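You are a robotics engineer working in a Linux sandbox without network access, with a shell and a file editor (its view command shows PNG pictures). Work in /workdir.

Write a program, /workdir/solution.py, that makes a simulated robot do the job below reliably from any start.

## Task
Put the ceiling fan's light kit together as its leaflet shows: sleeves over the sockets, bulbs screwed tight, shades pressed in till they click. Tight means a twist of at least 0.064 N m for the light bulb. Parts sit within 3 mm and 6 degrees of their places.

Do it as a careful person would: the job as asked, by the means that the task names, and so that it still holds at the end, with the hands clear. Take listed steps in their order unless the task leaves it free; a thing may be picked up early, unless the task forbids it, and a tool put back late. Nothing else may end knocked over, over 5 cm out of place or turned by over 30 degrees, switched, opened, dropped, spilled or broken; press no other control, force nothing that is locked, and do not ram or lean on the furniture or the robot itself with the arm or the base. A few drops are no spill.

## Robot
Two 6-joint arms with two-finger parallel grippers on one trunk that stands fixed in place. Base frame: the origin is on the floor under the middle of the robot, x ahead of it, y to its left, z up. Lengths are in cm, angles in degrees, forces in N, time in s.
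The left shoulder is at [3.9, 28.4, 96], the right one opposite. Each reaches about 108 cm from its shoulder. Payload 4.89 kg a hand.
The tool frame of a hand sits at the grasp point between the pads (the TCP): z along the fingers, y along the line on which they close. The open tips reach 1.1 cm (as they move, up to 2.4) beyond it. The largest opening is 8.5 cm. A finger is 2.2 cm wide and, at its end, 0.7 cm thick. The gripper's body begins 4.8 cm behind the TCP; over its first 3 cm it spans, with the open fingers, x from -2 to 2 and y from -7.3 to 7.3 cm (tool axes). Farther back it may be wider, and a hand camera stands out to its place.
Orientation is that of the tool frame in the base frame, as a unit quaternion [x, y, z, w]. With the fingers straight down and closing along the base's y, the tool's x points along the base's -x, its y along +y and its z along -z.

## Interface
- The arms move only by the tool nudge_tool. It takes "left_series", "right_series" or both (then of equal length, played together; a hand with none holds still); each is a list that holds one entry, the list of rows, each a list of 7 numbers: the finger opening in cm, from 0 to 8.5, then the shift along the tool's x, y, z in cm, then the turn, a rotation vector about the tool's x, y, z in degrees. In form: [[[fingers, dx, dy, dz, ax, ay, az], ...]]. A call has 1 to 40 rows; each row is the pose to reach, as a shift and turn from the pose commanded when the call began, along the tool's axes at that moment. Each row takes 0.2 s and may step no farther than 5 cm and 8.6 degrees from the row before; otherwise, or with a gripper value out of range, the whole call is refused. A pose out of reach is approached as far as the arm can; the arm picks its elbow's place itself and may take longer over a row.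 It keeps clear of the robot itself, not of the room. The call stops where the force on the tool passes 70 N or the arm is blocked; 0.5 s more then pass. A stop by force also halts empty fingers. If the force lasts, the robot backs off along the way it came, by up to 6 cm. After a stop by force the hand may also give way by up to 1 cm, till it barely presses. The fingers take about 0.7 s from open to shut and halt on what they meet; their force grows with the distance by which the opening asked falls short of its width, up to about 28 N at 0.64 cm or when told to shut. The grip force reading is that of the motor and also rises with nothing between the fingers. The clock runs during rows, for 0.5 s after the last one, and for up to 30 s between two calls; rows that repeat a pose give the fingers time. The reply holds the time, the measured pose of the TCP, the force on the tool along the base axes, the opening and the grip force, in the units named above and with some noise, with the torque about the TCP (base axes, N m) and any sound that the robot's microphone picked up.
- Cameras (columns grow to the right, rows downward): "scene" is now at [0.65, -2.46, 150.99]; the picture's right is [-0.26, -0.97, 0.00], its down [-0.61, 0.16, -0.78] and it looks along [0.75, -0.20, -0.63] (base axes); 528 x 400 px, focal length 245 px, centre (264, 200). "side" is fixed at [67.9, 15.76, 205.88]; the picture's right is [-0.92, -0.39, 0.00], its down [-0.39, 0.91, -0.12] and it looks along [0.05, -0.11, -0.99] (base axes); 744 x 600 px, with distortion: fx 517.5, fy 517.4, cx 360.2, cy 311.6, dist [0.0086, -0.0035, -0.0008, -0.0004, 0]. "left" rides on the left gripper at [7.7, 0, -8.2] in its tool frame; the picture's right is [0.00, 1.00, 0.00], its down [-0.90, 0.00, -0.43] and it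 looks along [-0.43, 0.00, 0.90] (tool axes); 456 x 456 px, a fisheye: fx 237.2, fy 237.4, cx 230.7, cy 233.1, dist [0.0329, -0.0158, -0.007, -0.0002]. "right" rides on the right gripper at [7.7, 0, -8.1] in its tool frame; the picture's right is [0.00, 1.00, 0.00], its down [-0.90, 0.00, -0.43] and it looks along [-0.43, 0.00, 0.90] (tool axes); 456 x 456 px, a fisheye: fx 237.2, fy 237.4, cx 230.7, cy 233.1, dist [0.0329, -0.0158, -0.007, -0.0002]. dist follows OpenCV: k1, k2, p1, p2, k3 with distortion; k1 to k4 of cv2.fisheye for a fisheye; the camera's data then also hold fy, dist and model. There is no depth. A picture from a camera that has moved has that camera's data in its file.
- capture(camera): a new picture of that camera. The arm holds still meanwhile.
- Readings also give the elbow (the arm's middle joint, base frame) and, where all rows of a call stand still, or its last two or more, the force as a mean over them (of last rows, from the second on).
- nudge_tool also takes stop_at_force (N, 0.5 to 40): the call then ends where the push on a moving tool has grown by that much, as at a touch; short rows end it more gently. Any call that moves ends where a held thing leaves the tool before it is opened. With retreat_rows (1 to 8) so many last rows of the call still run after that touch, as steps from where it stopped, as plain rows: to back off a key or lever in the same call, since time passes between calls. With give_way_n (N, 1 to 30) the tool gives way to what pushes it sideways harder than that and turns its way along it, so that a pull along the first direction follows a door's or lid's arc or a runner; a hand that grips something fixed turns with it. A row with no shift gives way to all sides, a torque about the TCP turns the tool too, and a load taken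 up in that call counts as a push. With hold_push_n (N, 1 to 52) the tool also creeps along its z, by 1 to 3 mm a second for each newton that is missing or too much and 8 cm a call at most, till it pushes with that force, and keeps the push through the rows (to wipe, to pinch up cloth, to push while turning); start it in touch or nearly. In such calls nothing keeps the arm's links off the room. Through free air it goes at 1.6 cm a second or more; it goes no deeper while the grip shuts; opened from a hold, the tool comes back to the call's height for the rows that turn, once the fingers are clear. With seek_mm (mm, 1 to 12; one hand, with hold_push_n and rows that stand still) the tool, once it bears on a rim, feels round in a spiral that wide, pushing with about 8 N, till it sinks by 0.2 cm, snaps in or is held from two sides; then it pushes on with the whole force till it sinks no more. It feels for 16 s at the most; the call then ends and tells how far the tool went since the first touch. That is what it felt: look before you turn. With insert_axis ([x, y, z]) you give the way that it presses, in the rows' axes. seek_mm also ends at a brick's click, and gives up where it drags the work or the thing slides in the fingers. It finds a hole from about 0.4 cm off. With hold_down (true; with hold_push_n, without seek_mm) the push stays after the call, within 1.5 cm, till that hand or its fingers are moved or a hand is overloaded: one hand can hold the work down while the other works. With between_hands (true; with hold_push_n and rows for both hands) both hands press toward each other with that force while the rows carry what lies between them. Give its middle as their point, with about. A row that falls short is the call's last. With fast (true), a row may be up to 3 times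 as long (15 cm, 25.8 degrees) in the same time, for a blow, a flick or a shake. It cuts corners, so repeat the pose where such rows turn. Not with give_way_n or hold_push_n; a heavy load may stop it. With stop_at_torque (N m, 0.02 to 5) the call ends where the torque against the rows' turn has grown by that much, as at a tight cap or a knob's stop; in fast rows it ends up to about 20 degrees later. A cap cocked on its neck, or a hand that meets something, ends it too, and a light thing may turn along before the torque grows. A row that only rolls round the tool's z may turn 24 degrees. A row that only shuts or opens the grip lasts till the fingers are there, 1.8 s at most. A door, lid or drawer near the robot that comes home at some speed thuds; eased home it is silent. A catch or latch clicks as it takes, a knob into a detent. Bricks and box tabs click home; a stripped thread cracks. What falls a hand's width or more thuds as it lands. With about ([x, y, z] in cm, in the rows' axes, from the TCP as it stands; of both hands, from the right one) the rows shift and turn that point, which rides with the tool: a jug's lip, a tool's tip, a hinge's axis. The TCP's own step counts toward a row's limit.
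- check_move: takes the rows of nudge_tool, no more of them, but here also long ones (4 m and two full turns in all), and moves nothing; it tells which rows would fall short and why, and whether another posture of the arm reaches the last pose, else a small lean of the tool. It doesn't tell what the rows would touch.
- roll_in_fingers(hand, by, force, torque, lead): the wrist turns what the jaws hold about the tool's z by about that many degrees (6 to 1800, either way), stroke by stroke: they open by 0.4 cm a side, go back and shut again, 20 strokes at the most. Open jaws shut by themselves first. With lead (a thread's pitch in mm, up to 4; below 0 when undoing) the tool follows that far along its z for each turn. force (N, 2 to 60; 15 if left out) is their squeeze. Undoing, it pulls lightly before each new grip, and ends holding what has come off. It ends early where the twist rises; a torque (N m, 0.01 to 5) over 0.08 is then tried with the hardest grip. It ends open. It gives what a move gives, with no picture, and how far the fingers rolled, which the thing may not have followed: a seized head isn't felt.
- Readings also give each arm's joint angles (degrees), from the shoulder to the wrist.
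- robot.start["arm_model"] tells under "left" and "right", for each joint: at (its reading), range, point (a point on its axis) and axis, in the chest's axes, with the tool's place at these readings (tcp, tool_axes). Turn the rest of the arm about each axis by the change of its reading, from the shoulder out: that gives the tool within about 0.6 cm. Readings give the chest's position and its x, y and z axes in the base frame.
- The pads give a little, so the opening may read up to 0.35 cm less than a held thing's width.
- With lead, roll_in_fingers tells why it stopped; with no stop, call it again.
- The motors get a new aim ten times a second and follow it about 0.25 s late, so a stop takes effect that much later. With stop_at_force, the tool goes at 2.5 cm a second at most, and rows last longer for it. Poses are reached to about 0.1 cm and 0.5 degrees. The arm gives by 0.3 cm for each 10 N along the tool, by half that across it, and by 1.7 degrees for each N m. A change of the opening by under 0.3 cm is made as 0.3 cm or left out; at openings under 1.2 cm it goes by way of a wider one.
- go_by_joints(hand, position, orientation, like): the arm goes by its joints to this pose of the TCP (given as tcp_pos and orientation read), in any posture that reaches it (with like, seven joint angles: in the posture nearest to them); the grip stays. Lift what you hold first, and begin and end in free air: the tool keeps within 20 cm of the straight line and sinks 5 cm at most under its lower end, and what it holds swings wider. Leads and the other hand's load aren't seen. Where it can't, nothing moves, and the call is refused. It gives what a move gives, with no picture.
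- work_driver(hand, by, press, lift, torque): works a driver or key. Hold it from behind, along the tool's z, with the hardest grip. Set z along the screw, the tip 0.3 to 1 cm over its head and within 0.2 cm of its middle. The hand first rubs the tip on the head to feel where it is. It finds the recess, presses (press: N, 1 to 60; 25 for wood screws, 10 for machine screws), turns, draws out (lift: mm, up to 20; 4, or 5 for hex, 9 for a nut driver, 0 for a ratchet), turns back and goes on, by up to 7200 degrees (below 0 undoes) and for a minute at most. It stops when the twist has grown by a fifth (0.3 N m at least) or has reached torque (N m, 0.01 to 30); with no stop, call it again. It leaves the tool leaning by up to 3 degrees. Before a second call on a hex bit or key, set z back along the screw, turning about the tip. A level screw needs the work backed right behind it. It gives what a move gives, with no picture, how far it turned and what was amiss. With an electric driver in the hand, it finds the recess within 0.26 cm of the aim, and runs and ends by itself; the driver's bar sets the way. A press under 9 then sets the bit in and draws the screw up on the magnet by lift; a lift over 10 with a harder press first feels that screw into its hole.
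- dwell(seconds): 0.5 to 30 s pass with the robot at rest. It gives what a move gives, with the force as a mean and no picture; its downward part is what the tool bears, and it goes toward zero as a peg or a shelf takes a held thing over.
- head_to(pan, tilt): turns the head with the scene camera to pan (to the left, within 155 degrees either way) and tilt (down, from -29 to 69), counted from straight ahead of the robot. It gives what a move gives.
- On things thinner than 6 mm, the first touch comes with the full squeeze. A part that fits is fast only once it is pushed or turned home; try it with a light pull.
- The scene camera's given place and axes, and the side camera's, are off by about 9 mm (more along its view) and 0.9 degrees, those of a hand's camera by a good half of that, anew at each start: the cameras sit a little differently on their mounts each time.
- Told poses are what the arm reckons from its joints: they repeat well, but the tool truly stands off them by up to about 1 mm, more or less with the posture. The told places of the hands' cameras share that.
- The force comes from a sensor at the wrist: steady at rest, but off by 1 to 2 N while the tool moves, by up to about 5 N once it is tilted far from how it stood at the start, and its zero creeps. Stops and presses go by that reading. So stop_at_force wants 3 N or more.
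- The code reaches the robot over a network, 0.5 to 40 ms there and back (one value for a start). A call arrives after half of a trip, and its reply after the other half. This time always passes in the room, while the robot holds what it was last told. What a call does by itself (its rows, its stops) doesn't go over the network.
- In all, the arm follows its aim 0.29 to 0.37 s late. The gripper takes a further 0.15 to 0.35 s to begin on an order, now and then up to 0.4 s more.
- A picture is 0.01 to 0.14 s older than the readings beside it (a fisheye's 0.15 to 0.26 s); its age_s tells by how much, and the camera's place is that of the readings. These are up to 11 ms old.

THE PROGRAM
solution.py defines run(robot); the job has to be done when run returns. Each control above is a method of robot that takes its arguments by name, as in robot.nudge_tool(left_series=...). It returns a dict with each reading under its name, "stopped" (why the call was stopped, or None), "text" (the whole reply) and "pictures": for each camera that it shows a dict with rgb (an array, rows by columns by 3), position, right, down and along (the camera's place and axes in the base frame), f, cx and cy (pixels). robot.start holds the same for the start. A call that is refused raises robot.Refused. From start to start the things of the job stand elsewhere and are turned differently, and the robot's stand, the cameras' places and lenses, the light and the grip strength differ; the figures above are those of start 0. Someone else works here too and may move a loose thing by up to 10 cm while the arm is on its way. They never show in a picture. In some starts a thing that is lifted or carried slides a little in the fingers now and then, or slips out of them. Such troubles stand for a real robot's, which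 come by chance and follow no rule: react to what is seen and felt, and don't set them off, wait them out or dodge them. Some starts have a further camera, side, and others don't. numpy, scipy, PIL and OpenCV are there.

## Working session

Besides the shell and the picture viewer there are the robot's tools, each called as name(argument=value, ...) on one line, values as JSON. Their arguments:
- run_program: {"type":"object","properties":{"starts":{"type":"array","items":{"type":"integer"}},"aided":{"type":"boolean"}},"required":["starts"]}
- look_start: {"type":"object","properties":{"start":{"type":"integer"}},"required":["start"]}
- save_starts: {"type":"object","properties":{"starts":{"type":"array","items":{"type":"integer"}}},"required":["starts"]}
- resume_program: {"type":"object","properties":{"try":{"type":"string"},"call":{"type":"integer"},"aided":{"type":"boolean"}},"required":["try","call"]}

Start 0 reads:
time_s: 0.0
left_tcp_pos: [51.8, 21.41, 119.08]
left_orientation: [0.0, 1.0, 0.0, 0.0]
left_ft_force: [0.0, 0.0, 0.0]
left_wrist_torque: [0.0, 0.0, 0.0]
left_finger_gap: 8.52
left_grip_force: 0.0
left_joint angles: [8.7, -0.7, 0.0, 83.7, 83.0, 90.0, 8.7]
left_elbow: [5.39, 41.4, 138.51]
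right_tcp_pos: [56.52, -26.72, 114.15]
right_orientation: [0.001, 1.0, 0.0, -0.001]
right_ft_force: [0.0, 0.0, 0.0]
right_wrist_torque: [0.0, 0.0, 0.0]
right_finger_gap: 8.52
right_grip_force: 0.1
right_joint angles: [2.1, 2.5, 0.0, 87.6, 90.1, 90.0, 2.2]
right_elbow: [7.92, -41.21, 138.49]
chest position: [-0.0, -0.01, 96.0]
chest axes: [[1.0, 0.0, 0.0], [0.0, 1.0, 0.0], [0.0, 0.0, 1.0]]
head pan, tilt: [-14.9, 38.9]
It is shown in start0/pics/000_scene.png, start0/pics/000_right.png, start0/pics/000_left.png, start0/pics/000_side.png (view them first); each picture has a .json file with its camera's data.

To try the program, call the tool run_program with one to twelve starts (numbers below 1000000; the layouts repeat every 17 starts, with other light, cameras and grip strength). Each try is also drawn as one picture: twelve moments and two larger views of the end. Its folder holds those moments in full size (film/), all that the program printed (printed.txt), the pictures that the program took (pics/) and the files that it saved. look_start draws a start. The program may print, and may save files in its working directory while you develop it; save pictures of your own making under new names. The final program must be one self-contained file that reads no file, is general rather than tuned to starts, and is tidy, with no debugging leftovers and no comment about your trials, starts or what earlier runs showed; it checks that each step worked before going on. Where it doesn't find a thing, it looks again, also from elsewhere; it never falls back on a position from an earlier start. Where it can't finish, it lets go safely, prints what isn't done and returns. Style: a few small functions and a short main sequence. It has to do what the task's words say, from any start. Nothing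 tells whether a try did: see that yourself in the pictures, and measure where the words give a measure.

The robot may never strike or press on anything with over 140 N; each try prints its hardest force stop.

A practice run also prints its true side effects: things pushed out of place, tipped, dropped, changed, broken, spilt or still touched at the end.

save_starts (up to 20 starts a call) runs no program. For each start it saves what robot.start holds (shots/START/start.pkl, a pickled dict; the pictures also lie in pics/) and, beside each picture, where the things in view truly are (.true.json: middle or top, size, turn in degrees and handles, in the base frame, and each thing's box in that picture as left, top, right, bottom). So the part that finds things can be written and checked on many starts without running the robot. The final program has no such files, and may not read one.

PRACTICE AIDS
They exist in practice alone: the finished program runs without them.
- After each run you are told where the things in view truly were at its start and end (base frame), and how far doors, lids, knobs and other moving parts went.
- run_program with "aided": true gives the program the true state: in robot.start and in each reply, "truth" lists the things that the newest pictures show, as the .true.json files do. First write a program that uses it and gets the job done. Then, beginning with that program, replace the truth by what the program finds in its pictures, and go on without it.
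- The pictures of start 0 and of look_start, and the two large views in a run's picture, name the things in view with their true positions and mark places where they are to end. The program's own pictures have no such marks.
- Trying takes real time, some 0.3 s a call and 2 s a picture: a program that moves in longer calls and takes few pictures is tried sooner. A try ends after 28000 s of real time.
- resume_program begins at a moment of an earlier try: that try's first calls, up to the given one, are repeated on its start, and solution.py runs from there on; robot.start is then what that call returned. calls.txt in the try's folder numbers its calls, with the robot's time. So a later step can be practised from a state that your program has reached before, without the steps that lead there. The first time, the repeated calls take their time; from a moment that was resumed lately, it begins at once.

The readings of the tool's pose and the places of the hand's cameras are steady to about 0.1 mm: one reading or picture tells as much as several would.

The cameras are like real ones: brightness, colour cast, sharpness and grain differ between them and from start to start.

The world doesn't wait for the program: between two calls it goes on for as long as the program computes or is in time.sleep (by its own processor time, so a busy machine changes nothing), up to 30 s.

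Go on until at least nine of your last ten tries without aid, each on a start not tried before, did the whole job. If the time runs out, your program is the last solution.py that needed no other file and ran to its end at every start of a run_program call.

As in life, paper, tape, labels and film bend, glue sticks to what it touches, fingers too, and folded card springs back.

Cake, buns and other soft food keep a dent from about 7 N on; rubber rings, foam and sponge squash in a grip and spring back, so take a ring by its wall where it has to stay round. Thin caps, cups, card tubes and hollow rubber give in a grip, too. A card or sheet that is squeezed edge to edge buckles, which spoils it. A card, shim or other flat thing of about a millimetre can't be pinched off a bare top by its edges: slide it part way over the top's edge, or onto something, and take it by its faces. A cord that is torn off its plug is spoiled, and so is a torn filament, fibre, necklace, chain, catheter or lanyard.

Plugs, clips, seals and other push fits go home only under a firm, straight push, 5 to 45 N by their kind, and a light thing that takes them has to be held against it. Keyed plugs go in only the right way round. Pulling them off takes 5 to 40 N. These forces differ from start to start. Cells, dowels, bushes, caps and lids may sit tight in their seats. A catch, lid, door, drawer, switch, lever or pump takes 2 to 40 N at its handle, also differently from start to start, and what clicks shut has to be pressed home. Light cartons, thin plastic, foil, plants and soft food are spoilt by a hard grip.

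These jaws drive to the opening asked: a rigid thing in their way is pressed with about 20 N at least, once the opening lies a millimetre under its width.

```bash
cd /workdir; ls -laR . | head -60; cat start0/pics/*.json
```

```text
.:
total 16
drwxr-xr-x  4 agent agent 4096 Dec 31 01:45 .
drwxr-xr-x 22 root  root  4096 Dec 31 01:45 ..
drwxr-xr-x  2 agent agent 4096 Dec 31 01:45 pics
drwxr-xr-x  3 agent agent 4096 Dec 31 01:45 start0

./pics:
total 8
drwxr-xr-x 2 agent agent 4096 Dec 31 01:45 .
drwxr-xr-x 4 agent agent 4096 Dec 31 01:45 ..

./start0:
total 12
drwxr-xr-x 3 agent agent 4096 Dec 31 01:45 .
drwxr-xr-x 4 agent agent 4096 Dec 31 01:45 ..
drwxr-xr-x 2 agent agent 4096 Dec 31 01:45 pics

./start0/pics:
total 1600
drwxr-xr-x 2 agent agent   4096 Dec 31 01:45 .
drwxr-xr-x 3 agent agent   4096 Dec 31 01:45 ..
-rw-r--r-- 1 agent agent    271 Jan  1  1970 000_left.json
-rw-r--r-- 1 agent agent 305336 Jan  1  1970 000_left.png
-rw-r--r-- 1 agent agent    272 Jan  1  1970 000_right.json
-rw-r--r-- 1 agent agent 258744 Jan  1  1970 000_right.png
-rw-r--r-- 1 agent agent    194 Jan  1  1970 000_scene.json
-rw-r--r-- 1 agent agent 344998 Jan  1  1970 000_scene.png
-rw-r--r-- 1 agent agent    276 Jan  1  1970 000_side.json
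-rw-r--r-- 1 agent agent 696093 Jan  1  1970 000_side.png
{"position": [44.15, 21.47, 127.2], "right": [-0.0002, 1.0, -0.0012], "down": [0.9028, 0.0007, 0.4301], "along": [0.4301, -0.0009, -0.9028], "f": 237.2, "cx": 230.7, "cy": 233.1, "fy": 237.4, "dist": [0.0329, -0.0158, -0.007, -0.0002], "model": "fisheye", "age_s": 0.256}{"position": [48.72, -26.73, 122.33], "right": [0.001, 1.0, -0.0005], "down": [0.9031, -0.0006, 0.4294], "along": [0.4294, -0.0009, -0.9031], "f": 237.2, "cx": 230.7, "cy": 233.1, "fy": 237.4, "dist": [0.0329, -0.0158, -0.007, -0.0002], "model": "fisheye", "age_s": 0.188}{"position": [0.65, -2.46, 150.99], "right": [-0.2579, -0.9662, 0.0], "down": [-0.6071, 0.162, -0.778], "along": [0.7516, -0.2006, -0.6283], "f": 244.7, "cx": 264.0, "cy": 200.0, "age_s": 0.043}{"position": [67.9, 15.76, 205.88], "right": [-0.9192, -0.3937, 0.0], "down": [-0.3909, 0.9125, -0.1204], "along": [0.0474, -0.1107, -0.9927], "f": 517.5, "cx": 360.2, "cy": 311.6, "fy": 517.4, "dist": [0.0086, -0.0035, -0.0008, -0.0004, 0], "model": "radial", "age_s": 0.091}
```

View /workdir/start0/pics/000_scene.png

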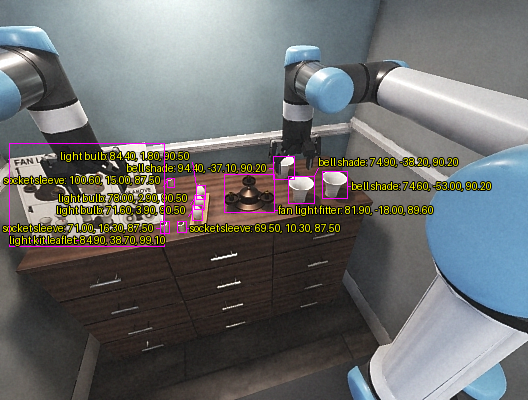

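View /workdir/start0/pics/000_right.png

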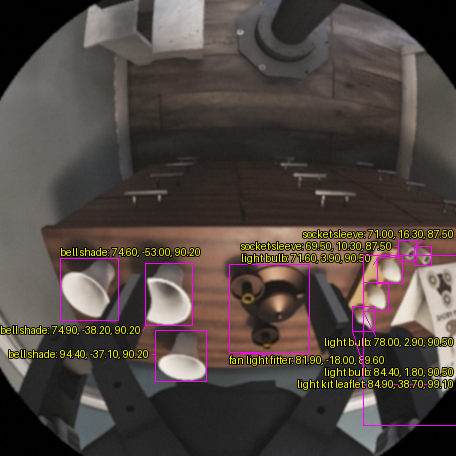

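View /workdir/start0/pics/000_left.png

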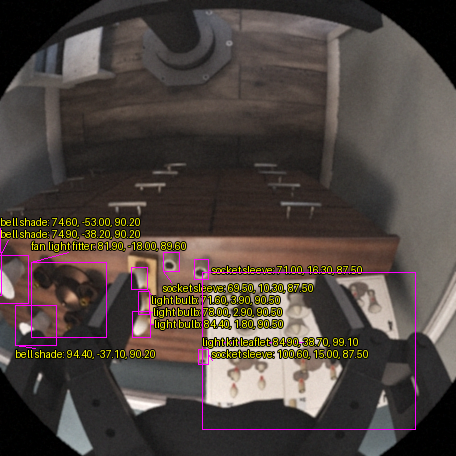

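View /workdir/start0/pics/000_side.png

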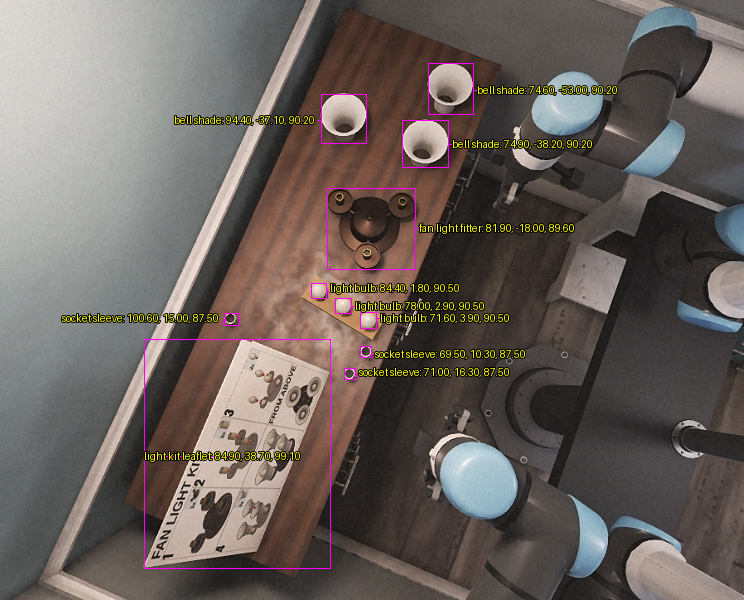

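save_starts(starts=[0,1,2,3,4,5,6,7,8,9,10,11,12,13,14,15,16])

```text
shots/0: start.pkl, pics/000_scene.true.json, pics/000_right.true.json, pics/000_left.true.json, pics/000_side.true.json
shots/1: start.pkl, pics/000_scene.true.json, pics/000_right.true.json, pics/000_left.true.json, pics/000_side.true.json
shots/2: start.pkl, pics/000_scene.true.json, pics/000_right.true.json, pics/000_left.true.json, pics/000_side.true.json
shots/3: start.pkl, pics/000_scene.true.json, pics/000_right.true.json, pics/000_left.true.json, pics/000_side.true.json
shots/4: start.pkl, pics/000_scene.true.json, pics/000_right.true.json, pics/000_left.true.json, pics/000_side.true.json
shots/5: start.pkl, pics/000_scene.true.json, pics/000_right.true.json, pics/000_left.true.json, pics/000_side.true.json
shots/6: start.pkl, pics/000_scene.true.json, pics/000_right.true.json, pics/000_left.true.json, pics/000_side.true.json
shots/7: start.pkl, pics/000_scene.true.json, pics/000_right.true.json, pics/000_left.true.json, pics/000_side.true.json
shots/8: start.pkl, pics/000_scene.true.json, pics/000_right.true.json, pics/000_left.true.json, pics/000_side.true.json
shots/9: start.pkl, pics/000_scene.true.json, pics/000_right.true.json, pics/000_left.true.json, pics/000_side.true.json
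shots/10: start.pkl, pics/000_scene.true.json, pics/000_right.true.json, pics/000_left.true.json, pics/000_side.true.json
shots/11: start.pkl, pics/000_scene.true.json, pics/000_right.true.json, pics/000_left.true.json, pics/000_side.true.json
shots/12: start.pkl, pics/000_scene.true.json, pics/000_right.true.json, pics/000_left.true.json, pics/000_side.true.json
shots/13: start.pkl, pics/000_scene.true.json, pics/000_right.true.json, pics/000_left.true.json, pics/000_side.true.json
shots/14: start.pkl, pics/000_scene.true.json, pics/000_right.true.json, pics/000_left.true.json, pics/000_side.true.json
shots/15: start.pkl, pics/000_scene.true.json, pics/000_right.true.json, pics/000_left.true.json, pics/000_side.true.json
shots/16: start.pkl, pics/000_scene.true.json, pics/000_right.true.json, pics/000_left.true.json, pics/000_side.true.json
```

```bash
cd /workdir; nproc; free -g; python3 -c "import cv2,scipy,numpy,sys;print(cv2.__version__,scipy.__version__,numpy.__version__,sys.version)"; pip list 2>/dev/null | head -50
```

```text
2
               total        used        free      shared  buff/cache   available
Mem:               3           0           3           0           0           3
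Swap:              0           0           0
4.12.0 1.16.1 2.3.5 3.13.15 (main, Aug  5 2026, 12:25:43) [GCC 15.3.0]
```

```bash
cd /workdir; ls shots/0 shots/0/pics; cat shots/0/pics/000_side.true.json; echo; python3 -c "
import pickle,pprint
s=pickle.load(open('shots/0/start.pkl','rb'))
for k,v in s.items():
    if k=='pictures':
        for c,p in v.items():
            print(c,{a:(b if a!='rgb' else b.shape) for a,b in p.items()})
    else:
        print(k); pprint.pprint(v,width=200)
"
```

```text
shots/0:
pics
start.pkl

shots/0/pics:
000_left.json
000_left.png
000_left.true.json
000_right.json
000_right.png
000_right.true.json
000_scene.json
000_scene.png
000_scene.true.json
000_side.json
000_side.png
000_side.true.json
{"time_s": 0.0, "things": [{"name": "fan light fitter", "centre": [81.9, -18.0, 89.6], "size": [20.2, 18.4, 7.6], "yaw": -102.0, "tilt": 0, "foot_top_z": [85.8, 93.4], "box": [327, 188, 415, 269]}, {"name": "socket sleeve", "centre": [71.0, 16.3, 87.5], "size": [2.4, 2.4, 3.5], "yaw": -15.0, "tilt": 0, "foot_top_z": [85.8, 89.3], "box": [344, 368, 355, 379]}, {"name": "socket sleeve", "centre": [69.5, 10.3, 87.5], "size": [2.4, 2.4, 3.5], "yaw": -11.0, "tilt": 0, "foot_top_z": [85.8, 89.3], "box": [360, 346, 371, 357]}, {"name": "socket sleeve", "centre": [100.6, 15.0, 87.5], "size": [2.4, 2.4, 3.5], "yaw": -28.0, "tilt": 0, "foot_top_z": [85.8, 89.3], "box": [225, 313, 239, 325]}, {"name": "light bulb", "centre": [71.6, 3.9, 90.5], "size": [3.5, 3.5, 7.9], "yaw": -9.0, "tilt": 0, "foot_top_z": [86.6, 94.5], "box": [360, 312, 376, 328]}, {"name": "bell shade", "centre": [74.9, -38.2, 90.2], "size": [10.2, 10.2, 8.8], "yaw": 5.0, "tilt": 0, "foot_top_z": [85.8, 94.6], "box": [402, 120, 448, 167]}, {"name": "light bulb", "centre": [78.0, 2.9, 90.5],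 "size": [3.5, 3.5, 7.9], "yaw": -9.0, "tilt": 0, "foot_top_z": [86.6, 94.5], "box": [335, 298, 351, 313]}, {"name": "bell shade", "centre": [94.4, -37.1, 90.2], "size": [10.2, 10.2, 8.8], "yaw": -7.0, "tilt": 0, "foot_top_z": [85.8, 94.6], "box": [321, 94, 366, 143]}, {"name": "light bulb", "centre": [84.4, 1.8, 90.5], "size": [3.5, 3.5, 7.9], "yaw": -9.0, "tilt": 0, "foot_top_z": [86.6, 94.5], "box": [311, 283, 326, 298]}, {"name": "bell shade", "centre": [74.6, -53.0, 90.2], "size": [10.2, 10.2, 8.8], "yaw": -26.0, "tilt": 0, "foot_top_z": [85.8, 94.6], "box": [428, 63, 473, 114]}, {"name": "light kit leaflet", "centre": [84.9, 38.7, 99.1], "size": [42.0, 19.3, 26.5], "yaw": -90.0, "tilt": 0, "foot_top_z": [85.8, 112.3], "box": [144, 339, 330, 568]}]}
stopped
None
text
('time_s: 0.0\n'
 'left_tcp_pos: [51.8, 21.41, 119.08]\n'
 'left_orientation: [0.0, 1.0, 0.0, 0.0]\n'
 'left_ft_force: [0.0, 0.0, 0.0]\n'
 'left_wrist_torque: [0.0, 0.0, 0.0]\n'
 'left_finger_gap: 8.52\n'
 'left_grip_force: 0.0\n'
 'left_joint angles: [8.7, -0.7, 0.0, 83.7, 83.0, 90.0, 8.7]\n'
 'left_elbow: [5.39, 41.4, 138.51]\n'
 'right_tcp_pos: [56.52, -26.72, 114.15]\n'
 'right_orientation: [0.001, 1.0, 0.0, -0.001]\n'
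 'right_ft_force: [0.0, 0.0, 0.0]\n'
 'right_wrist_torque: [0.0, 0.0, 0.0]\n'
 'right_finger_gap: 8.52\n'
 'right_grip_force: 0.1\n'
 'right_joint angles: [2.1, 2.5, 0.0, 87.6, 90.1, 90.0, 2.2]\n'
 'right_elbow: [7.92, -41.21, 138.49]\n'
 'chest position: [-0.0, -0.01, 96.0]\n'
 'chest axes: [[1.0, 0.0, 0.0], [0.0, 1.0, 0.0], [0.0, 0.0, 1.0]]\n'
 'head pan, tilt: [-14.9, 38.9]')
time_s
0.0
left_tcp_pos
[51.8, 21.41, 119.08]
left_orientation
[0.0, 1.0, 0.0, 0.0]
left_ft_force
[0.0, 0.0, 0.0]
left_wrist_torque
[0.0, 0.0, 0.0]
left_finger_gap
8.52
left_grip_force
0.0
left_joint angles
[8.7, -0.7, 0.0, 83.7, 83.0, 90.0, 8.7]
left_elbow
[5.39, 41.4, 138.51]
right_tcp_pos
[56.52, -26.72, 114.15]
right_orientation
[0.001, 1.0, 0.0, -0.001]
right_ft_force
[0.0, 0.0, 0.0]
right_wrist_torque
[0.0, 0.0, 0.0]
right_finger_gap
8.52
right_grip_force
0.1
right_joint angles
[2.1, 2.5, 0.0, 87.6, 90.1, 90.0, 2.2]
right_elbow
[7.92, -41.21, 138.49]
chest position
[-0.0, -0.01, 96.0]
chest axes
[[1.0, 0.0, 0.0], [0.0, 1.0, 0.0], [0.0, 0.0, 1.0]]
head pan, tilt
[-14.9, 38.9]
scene {'position': array([  0.65,  -2.46, 150.99]), 'right': array([-0.2579, -0.9662,  0.    ]), 'down': array([-0.6071,  0.162 , -0.778 ]), 'along': array([ 0.7516, -0.2006, -0.6283]), 'f': 244.7, 'cx': 264.0, 'cy': 200.0, 'age_s': 0.043, 'rgb': (400, 528, 3)}
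right {'position': array([ 48.72, -26.73, 122.33]), 'right': array([ 1.e-03,  1.e+00, -5.e-04]), 'down': array([ 9.031e-01, -6.000e-04,  4.294e-01]), 'along': array([ 4.294e-01, -9.000e-04, -9.031e-01]), 'f': 237.2, 'cx': 230.7, 'cy': 233.1, 'fy': 237.4, 'dist': array([ 0.0329, -0.0158, -0.007 , -0.0002]), 'model': 'fisheye', 'age_s': 0.188, 'rgb': (456, 456, 3)}
left {'position': array([ 44.15,  21.47, 127.2 ]), 'right': array([-2.0e-04,  1.0e+00, -1.2e-03]), 'down': array([9.028e-01, 7.000e-04, 4.301e-01]), 'along': array([ 4.301e-01, -9.000e-04, -9.028e-01]), 'f': 237.2, 'cx': 230.7, 'cy': 233.1, 'fy': 237.4, 'dist': array([ 0.0329, -0.0158, -0.007 , -0.0002]), 'model': 'fisheye', 'age_s': 0.256, 'rgb': (456, 456, 3)}
side {'position': array([ 67.9 ,  15.76, 205.88]), 'right': array([-0.9192, -0.3937,  0.    ]), 'down': array([-0.3909,  0.9125, -0.1204]), 'along': array([ 0.0474, -0.1107, -0.9927]), 'f': 517.5, 'cx': 360.2, 'cy': 311.6, 'fy': 517.4, 'dist': array([ 0.0086, -0.0035, -0.0008, -0.0004,  0.    ]), 'model': 'radial', 'age_s': 0.091, 'rgb': (600, 744, 3)}
arm_model
{'left': {'at': [8.71, -0.68, 0.0, 83.66, 82.96, 89.97, 8.7],
          'axis': [[0.0, 0.0, -1.0], [0.1515, 0.9885, 0.0], [0.0, 0.0, 0.0], [0.1515, 0.9885, 0.0], [-0.1515, -0.9885, 0.0], [0.9885, -0.1515, -0.0004], [0.0005, 0.0004, 1.0]],
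          'point': [[6.0, 42.0, 0.0], [3.91, 28.36, 0.0], [3.91, 28.36, 0.0], [5.4, 41.38, 42.5], [43.86, 35.49, 47.29], [41.93, 22.94, 47.29], [51.81, 21.42, 37.28]],
          'range': [[-170.0, 170.0], [-95.0, 112.0], [0.0, 0.0], [2.0, 164.0], [-66.0, 273.0], [-170.0, 170.0], [-175.0, 175.0]],
          'slides': [False, False, False, False, False, False, False],
          'tcp': [51.81, 21.41, 23.08],
          'tool_axes': [[-1.0, 0.0002, 0.0005], [0.0002, 1.0, -0.0004], [-0.0005, -0.0004, -1.0]]},
 'right': {'at': [2.14, 2.54, 0.0, 87.62, 90.08, 89.98, 2.22],
           'axis': [[0.0, 0.0, 1.0], [-0.0373, 0.9993, 0.0], [0.0, 0.0, 0.0], [-0.0373, 0.9993, 0.0], [0.0373, -0.9993, 0.0], [-0.9993, -0.0373, 0.0013], [-0.0013, 0.0004, -1.0]],
           'point': [[6.0, -42.0, 0.0], [5.49, -28.21, 0.0], [5.49, -28.21, 0.0], [7.85, -41.23, 42.46], [47.03, -39.77, 42.35], [46.55, -27.08, 42.35], [56.53, -26.7, 32.34]],
           'range': [[-170.0, 170.0], [-95.0, 112.0], [0.0, 0.0], [2.0, 164.0], [-66.0, 273.0], [-170.0, 170.0], [-175.0, 175.0]],
           'slides': [False, False, False, False, False, False, False],
           'tcp': [56.51, -26.69, 18.13],
           'tool_axes': [[-1.0, 0.0015, 0.0013], [0.0015, 1.0, 0.0004], [-0.0013, 0.0004, -1.0]]}}
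```

```bash
cd /workdir; cat > summ.py <<'E'
import pickle,json,glob,sys
for i in range(17):
    s=pickle.load(open(f'shots/{i}/start.pkl','rb'))
    print('== start',i,list(s['pictures']), 'L',s['left_tcp_pos'],s['left_orientation'],'R',s['right_tcp_pos'],s['right_orientation'],'head',s['head pan, tilt'],'chest',s['chest position'])
    print('   cams',{c:(p['rgb'].shape[:2],p['f']) for c,p in s['pictures'].items()})
    seen={}
    for f in glob.glob(f'shots/{i}/pics/*.true.json'):
        for t in json.load(open(f))['things']:
            seen[(t['name'],tuple(t['centre']))]=t
    for k in sorted(seen):
        t=seen[k]; print('    ',t['name'],t['centre'],t['size'],t['yaw'],t['foot_top_z'], {a:b for a,b in t.items() if a not in('name','centre','size','yaw','foot_top_z','box','tilt')})
E
python3 summ.py
```

```text
== start 0 ['scene', 'right', 'left', 'side'] L [51.8, 21.41, 119.08] [0.0, 1.0, 0.0, 0.0] R [56.52, -26.72, 114.15] [0.001, 1.0, 0.0, -0.001] head [-14.9, 38.9] chest [-0.0, -0.01, 96.0]
   cams {'scene': ((400, 528), 244.7), 'right': ((456, 456), 237.2), 'left': ((456, 456), 237.2), 'side': ((600, 744), 517.5)}
     bell shade [74.6, -53.0, 90.2] [10.2, 10.2, 8.8] -26.0 [85.8, 94.6] {}
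     bell shade [74.9, -38.2, 90.2] [10.2, 10.2, 8.8] 5.0 [85.8, 94.6] {}
     bell shade [94.4, -37.1, 90.2] [10.2, 10.2, 8.8] -7.0 [85.8, 94.6] {}
     fan light fitter [81.9, -18.0, 89.6] [20.2, 18.4, 7.6] -102.0 [85.8, 93.4] {}
     light bulb [71.6, 3.9, 90.5] [3.5, 3.5, 7.9] -9.0 [86.6, 94.5] {}
     light bulb [78.0, 2.9, 90.5] [3.5, 3.5, 7.9] -9.0 [86.6, 94.5] {}
     light bulb [84.4, 1.8, 90.5] [3.5, 3.5, 7.9] -9.0 [86.6, 94.5] {}
     light kit leaflet [84.9, 38.7, 99.1] [42.0, 19.3, 26.5] -90.0 [85.8, 112.3] {}
     socket sleeve [69.5, 10.3, 87.5] [2.4, 2.4, 3.5] -11.0 [85.8, 89.3] {}
     socket sleeve [71.0, 16.3, 87.5] [2.4, 2.4, 3.5] -15.0 [85.8, 89.3] {}
     socket sleeve [100.6, 15.0, 87.5] [2.4, 2.4, 3.5] -28.0 [85.8, 89.3] {}Traceback (most recent call last):
  File "/workdir/summ.py", line 4, in <module>
    print('== start',i,list(s['pictures']), 'L',s['left_tcp_pos'],s['left_orientation'],'R',s['right_tcp_pos'],s['right_orientation'],'head',s['head pan, tilt'],'chest',s['chest position'])
                                                                                                                                             ~^^^^^^^^^^^^^^^^^^
KeyError: 'head pan, tilt'
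```

```bash
cd /workdir; python3 -c "
import cv2,numpy as np
ims=[]
for i in range(17):
    im=cv2.imread(f'shots/{i}/pics/000_scene.png'); im=cv2.resize(im,(528,400)); cv2.putText(im,str(i),(5,25),0,1,(0,255,255),2); ims.append(im)
ims.append(ims[0]*0)
cv2.imwrite('pics/m1.png',np.vstack([np.hstack(ims[r*3:r*3+3]) for r in range(3)]))
cv2.imwrite('pics/m2.png',np.vstack([np.hstack(ims[r*3:r*3+3]) for r in range(3,6)]))
"
```

```text
(no output)
```

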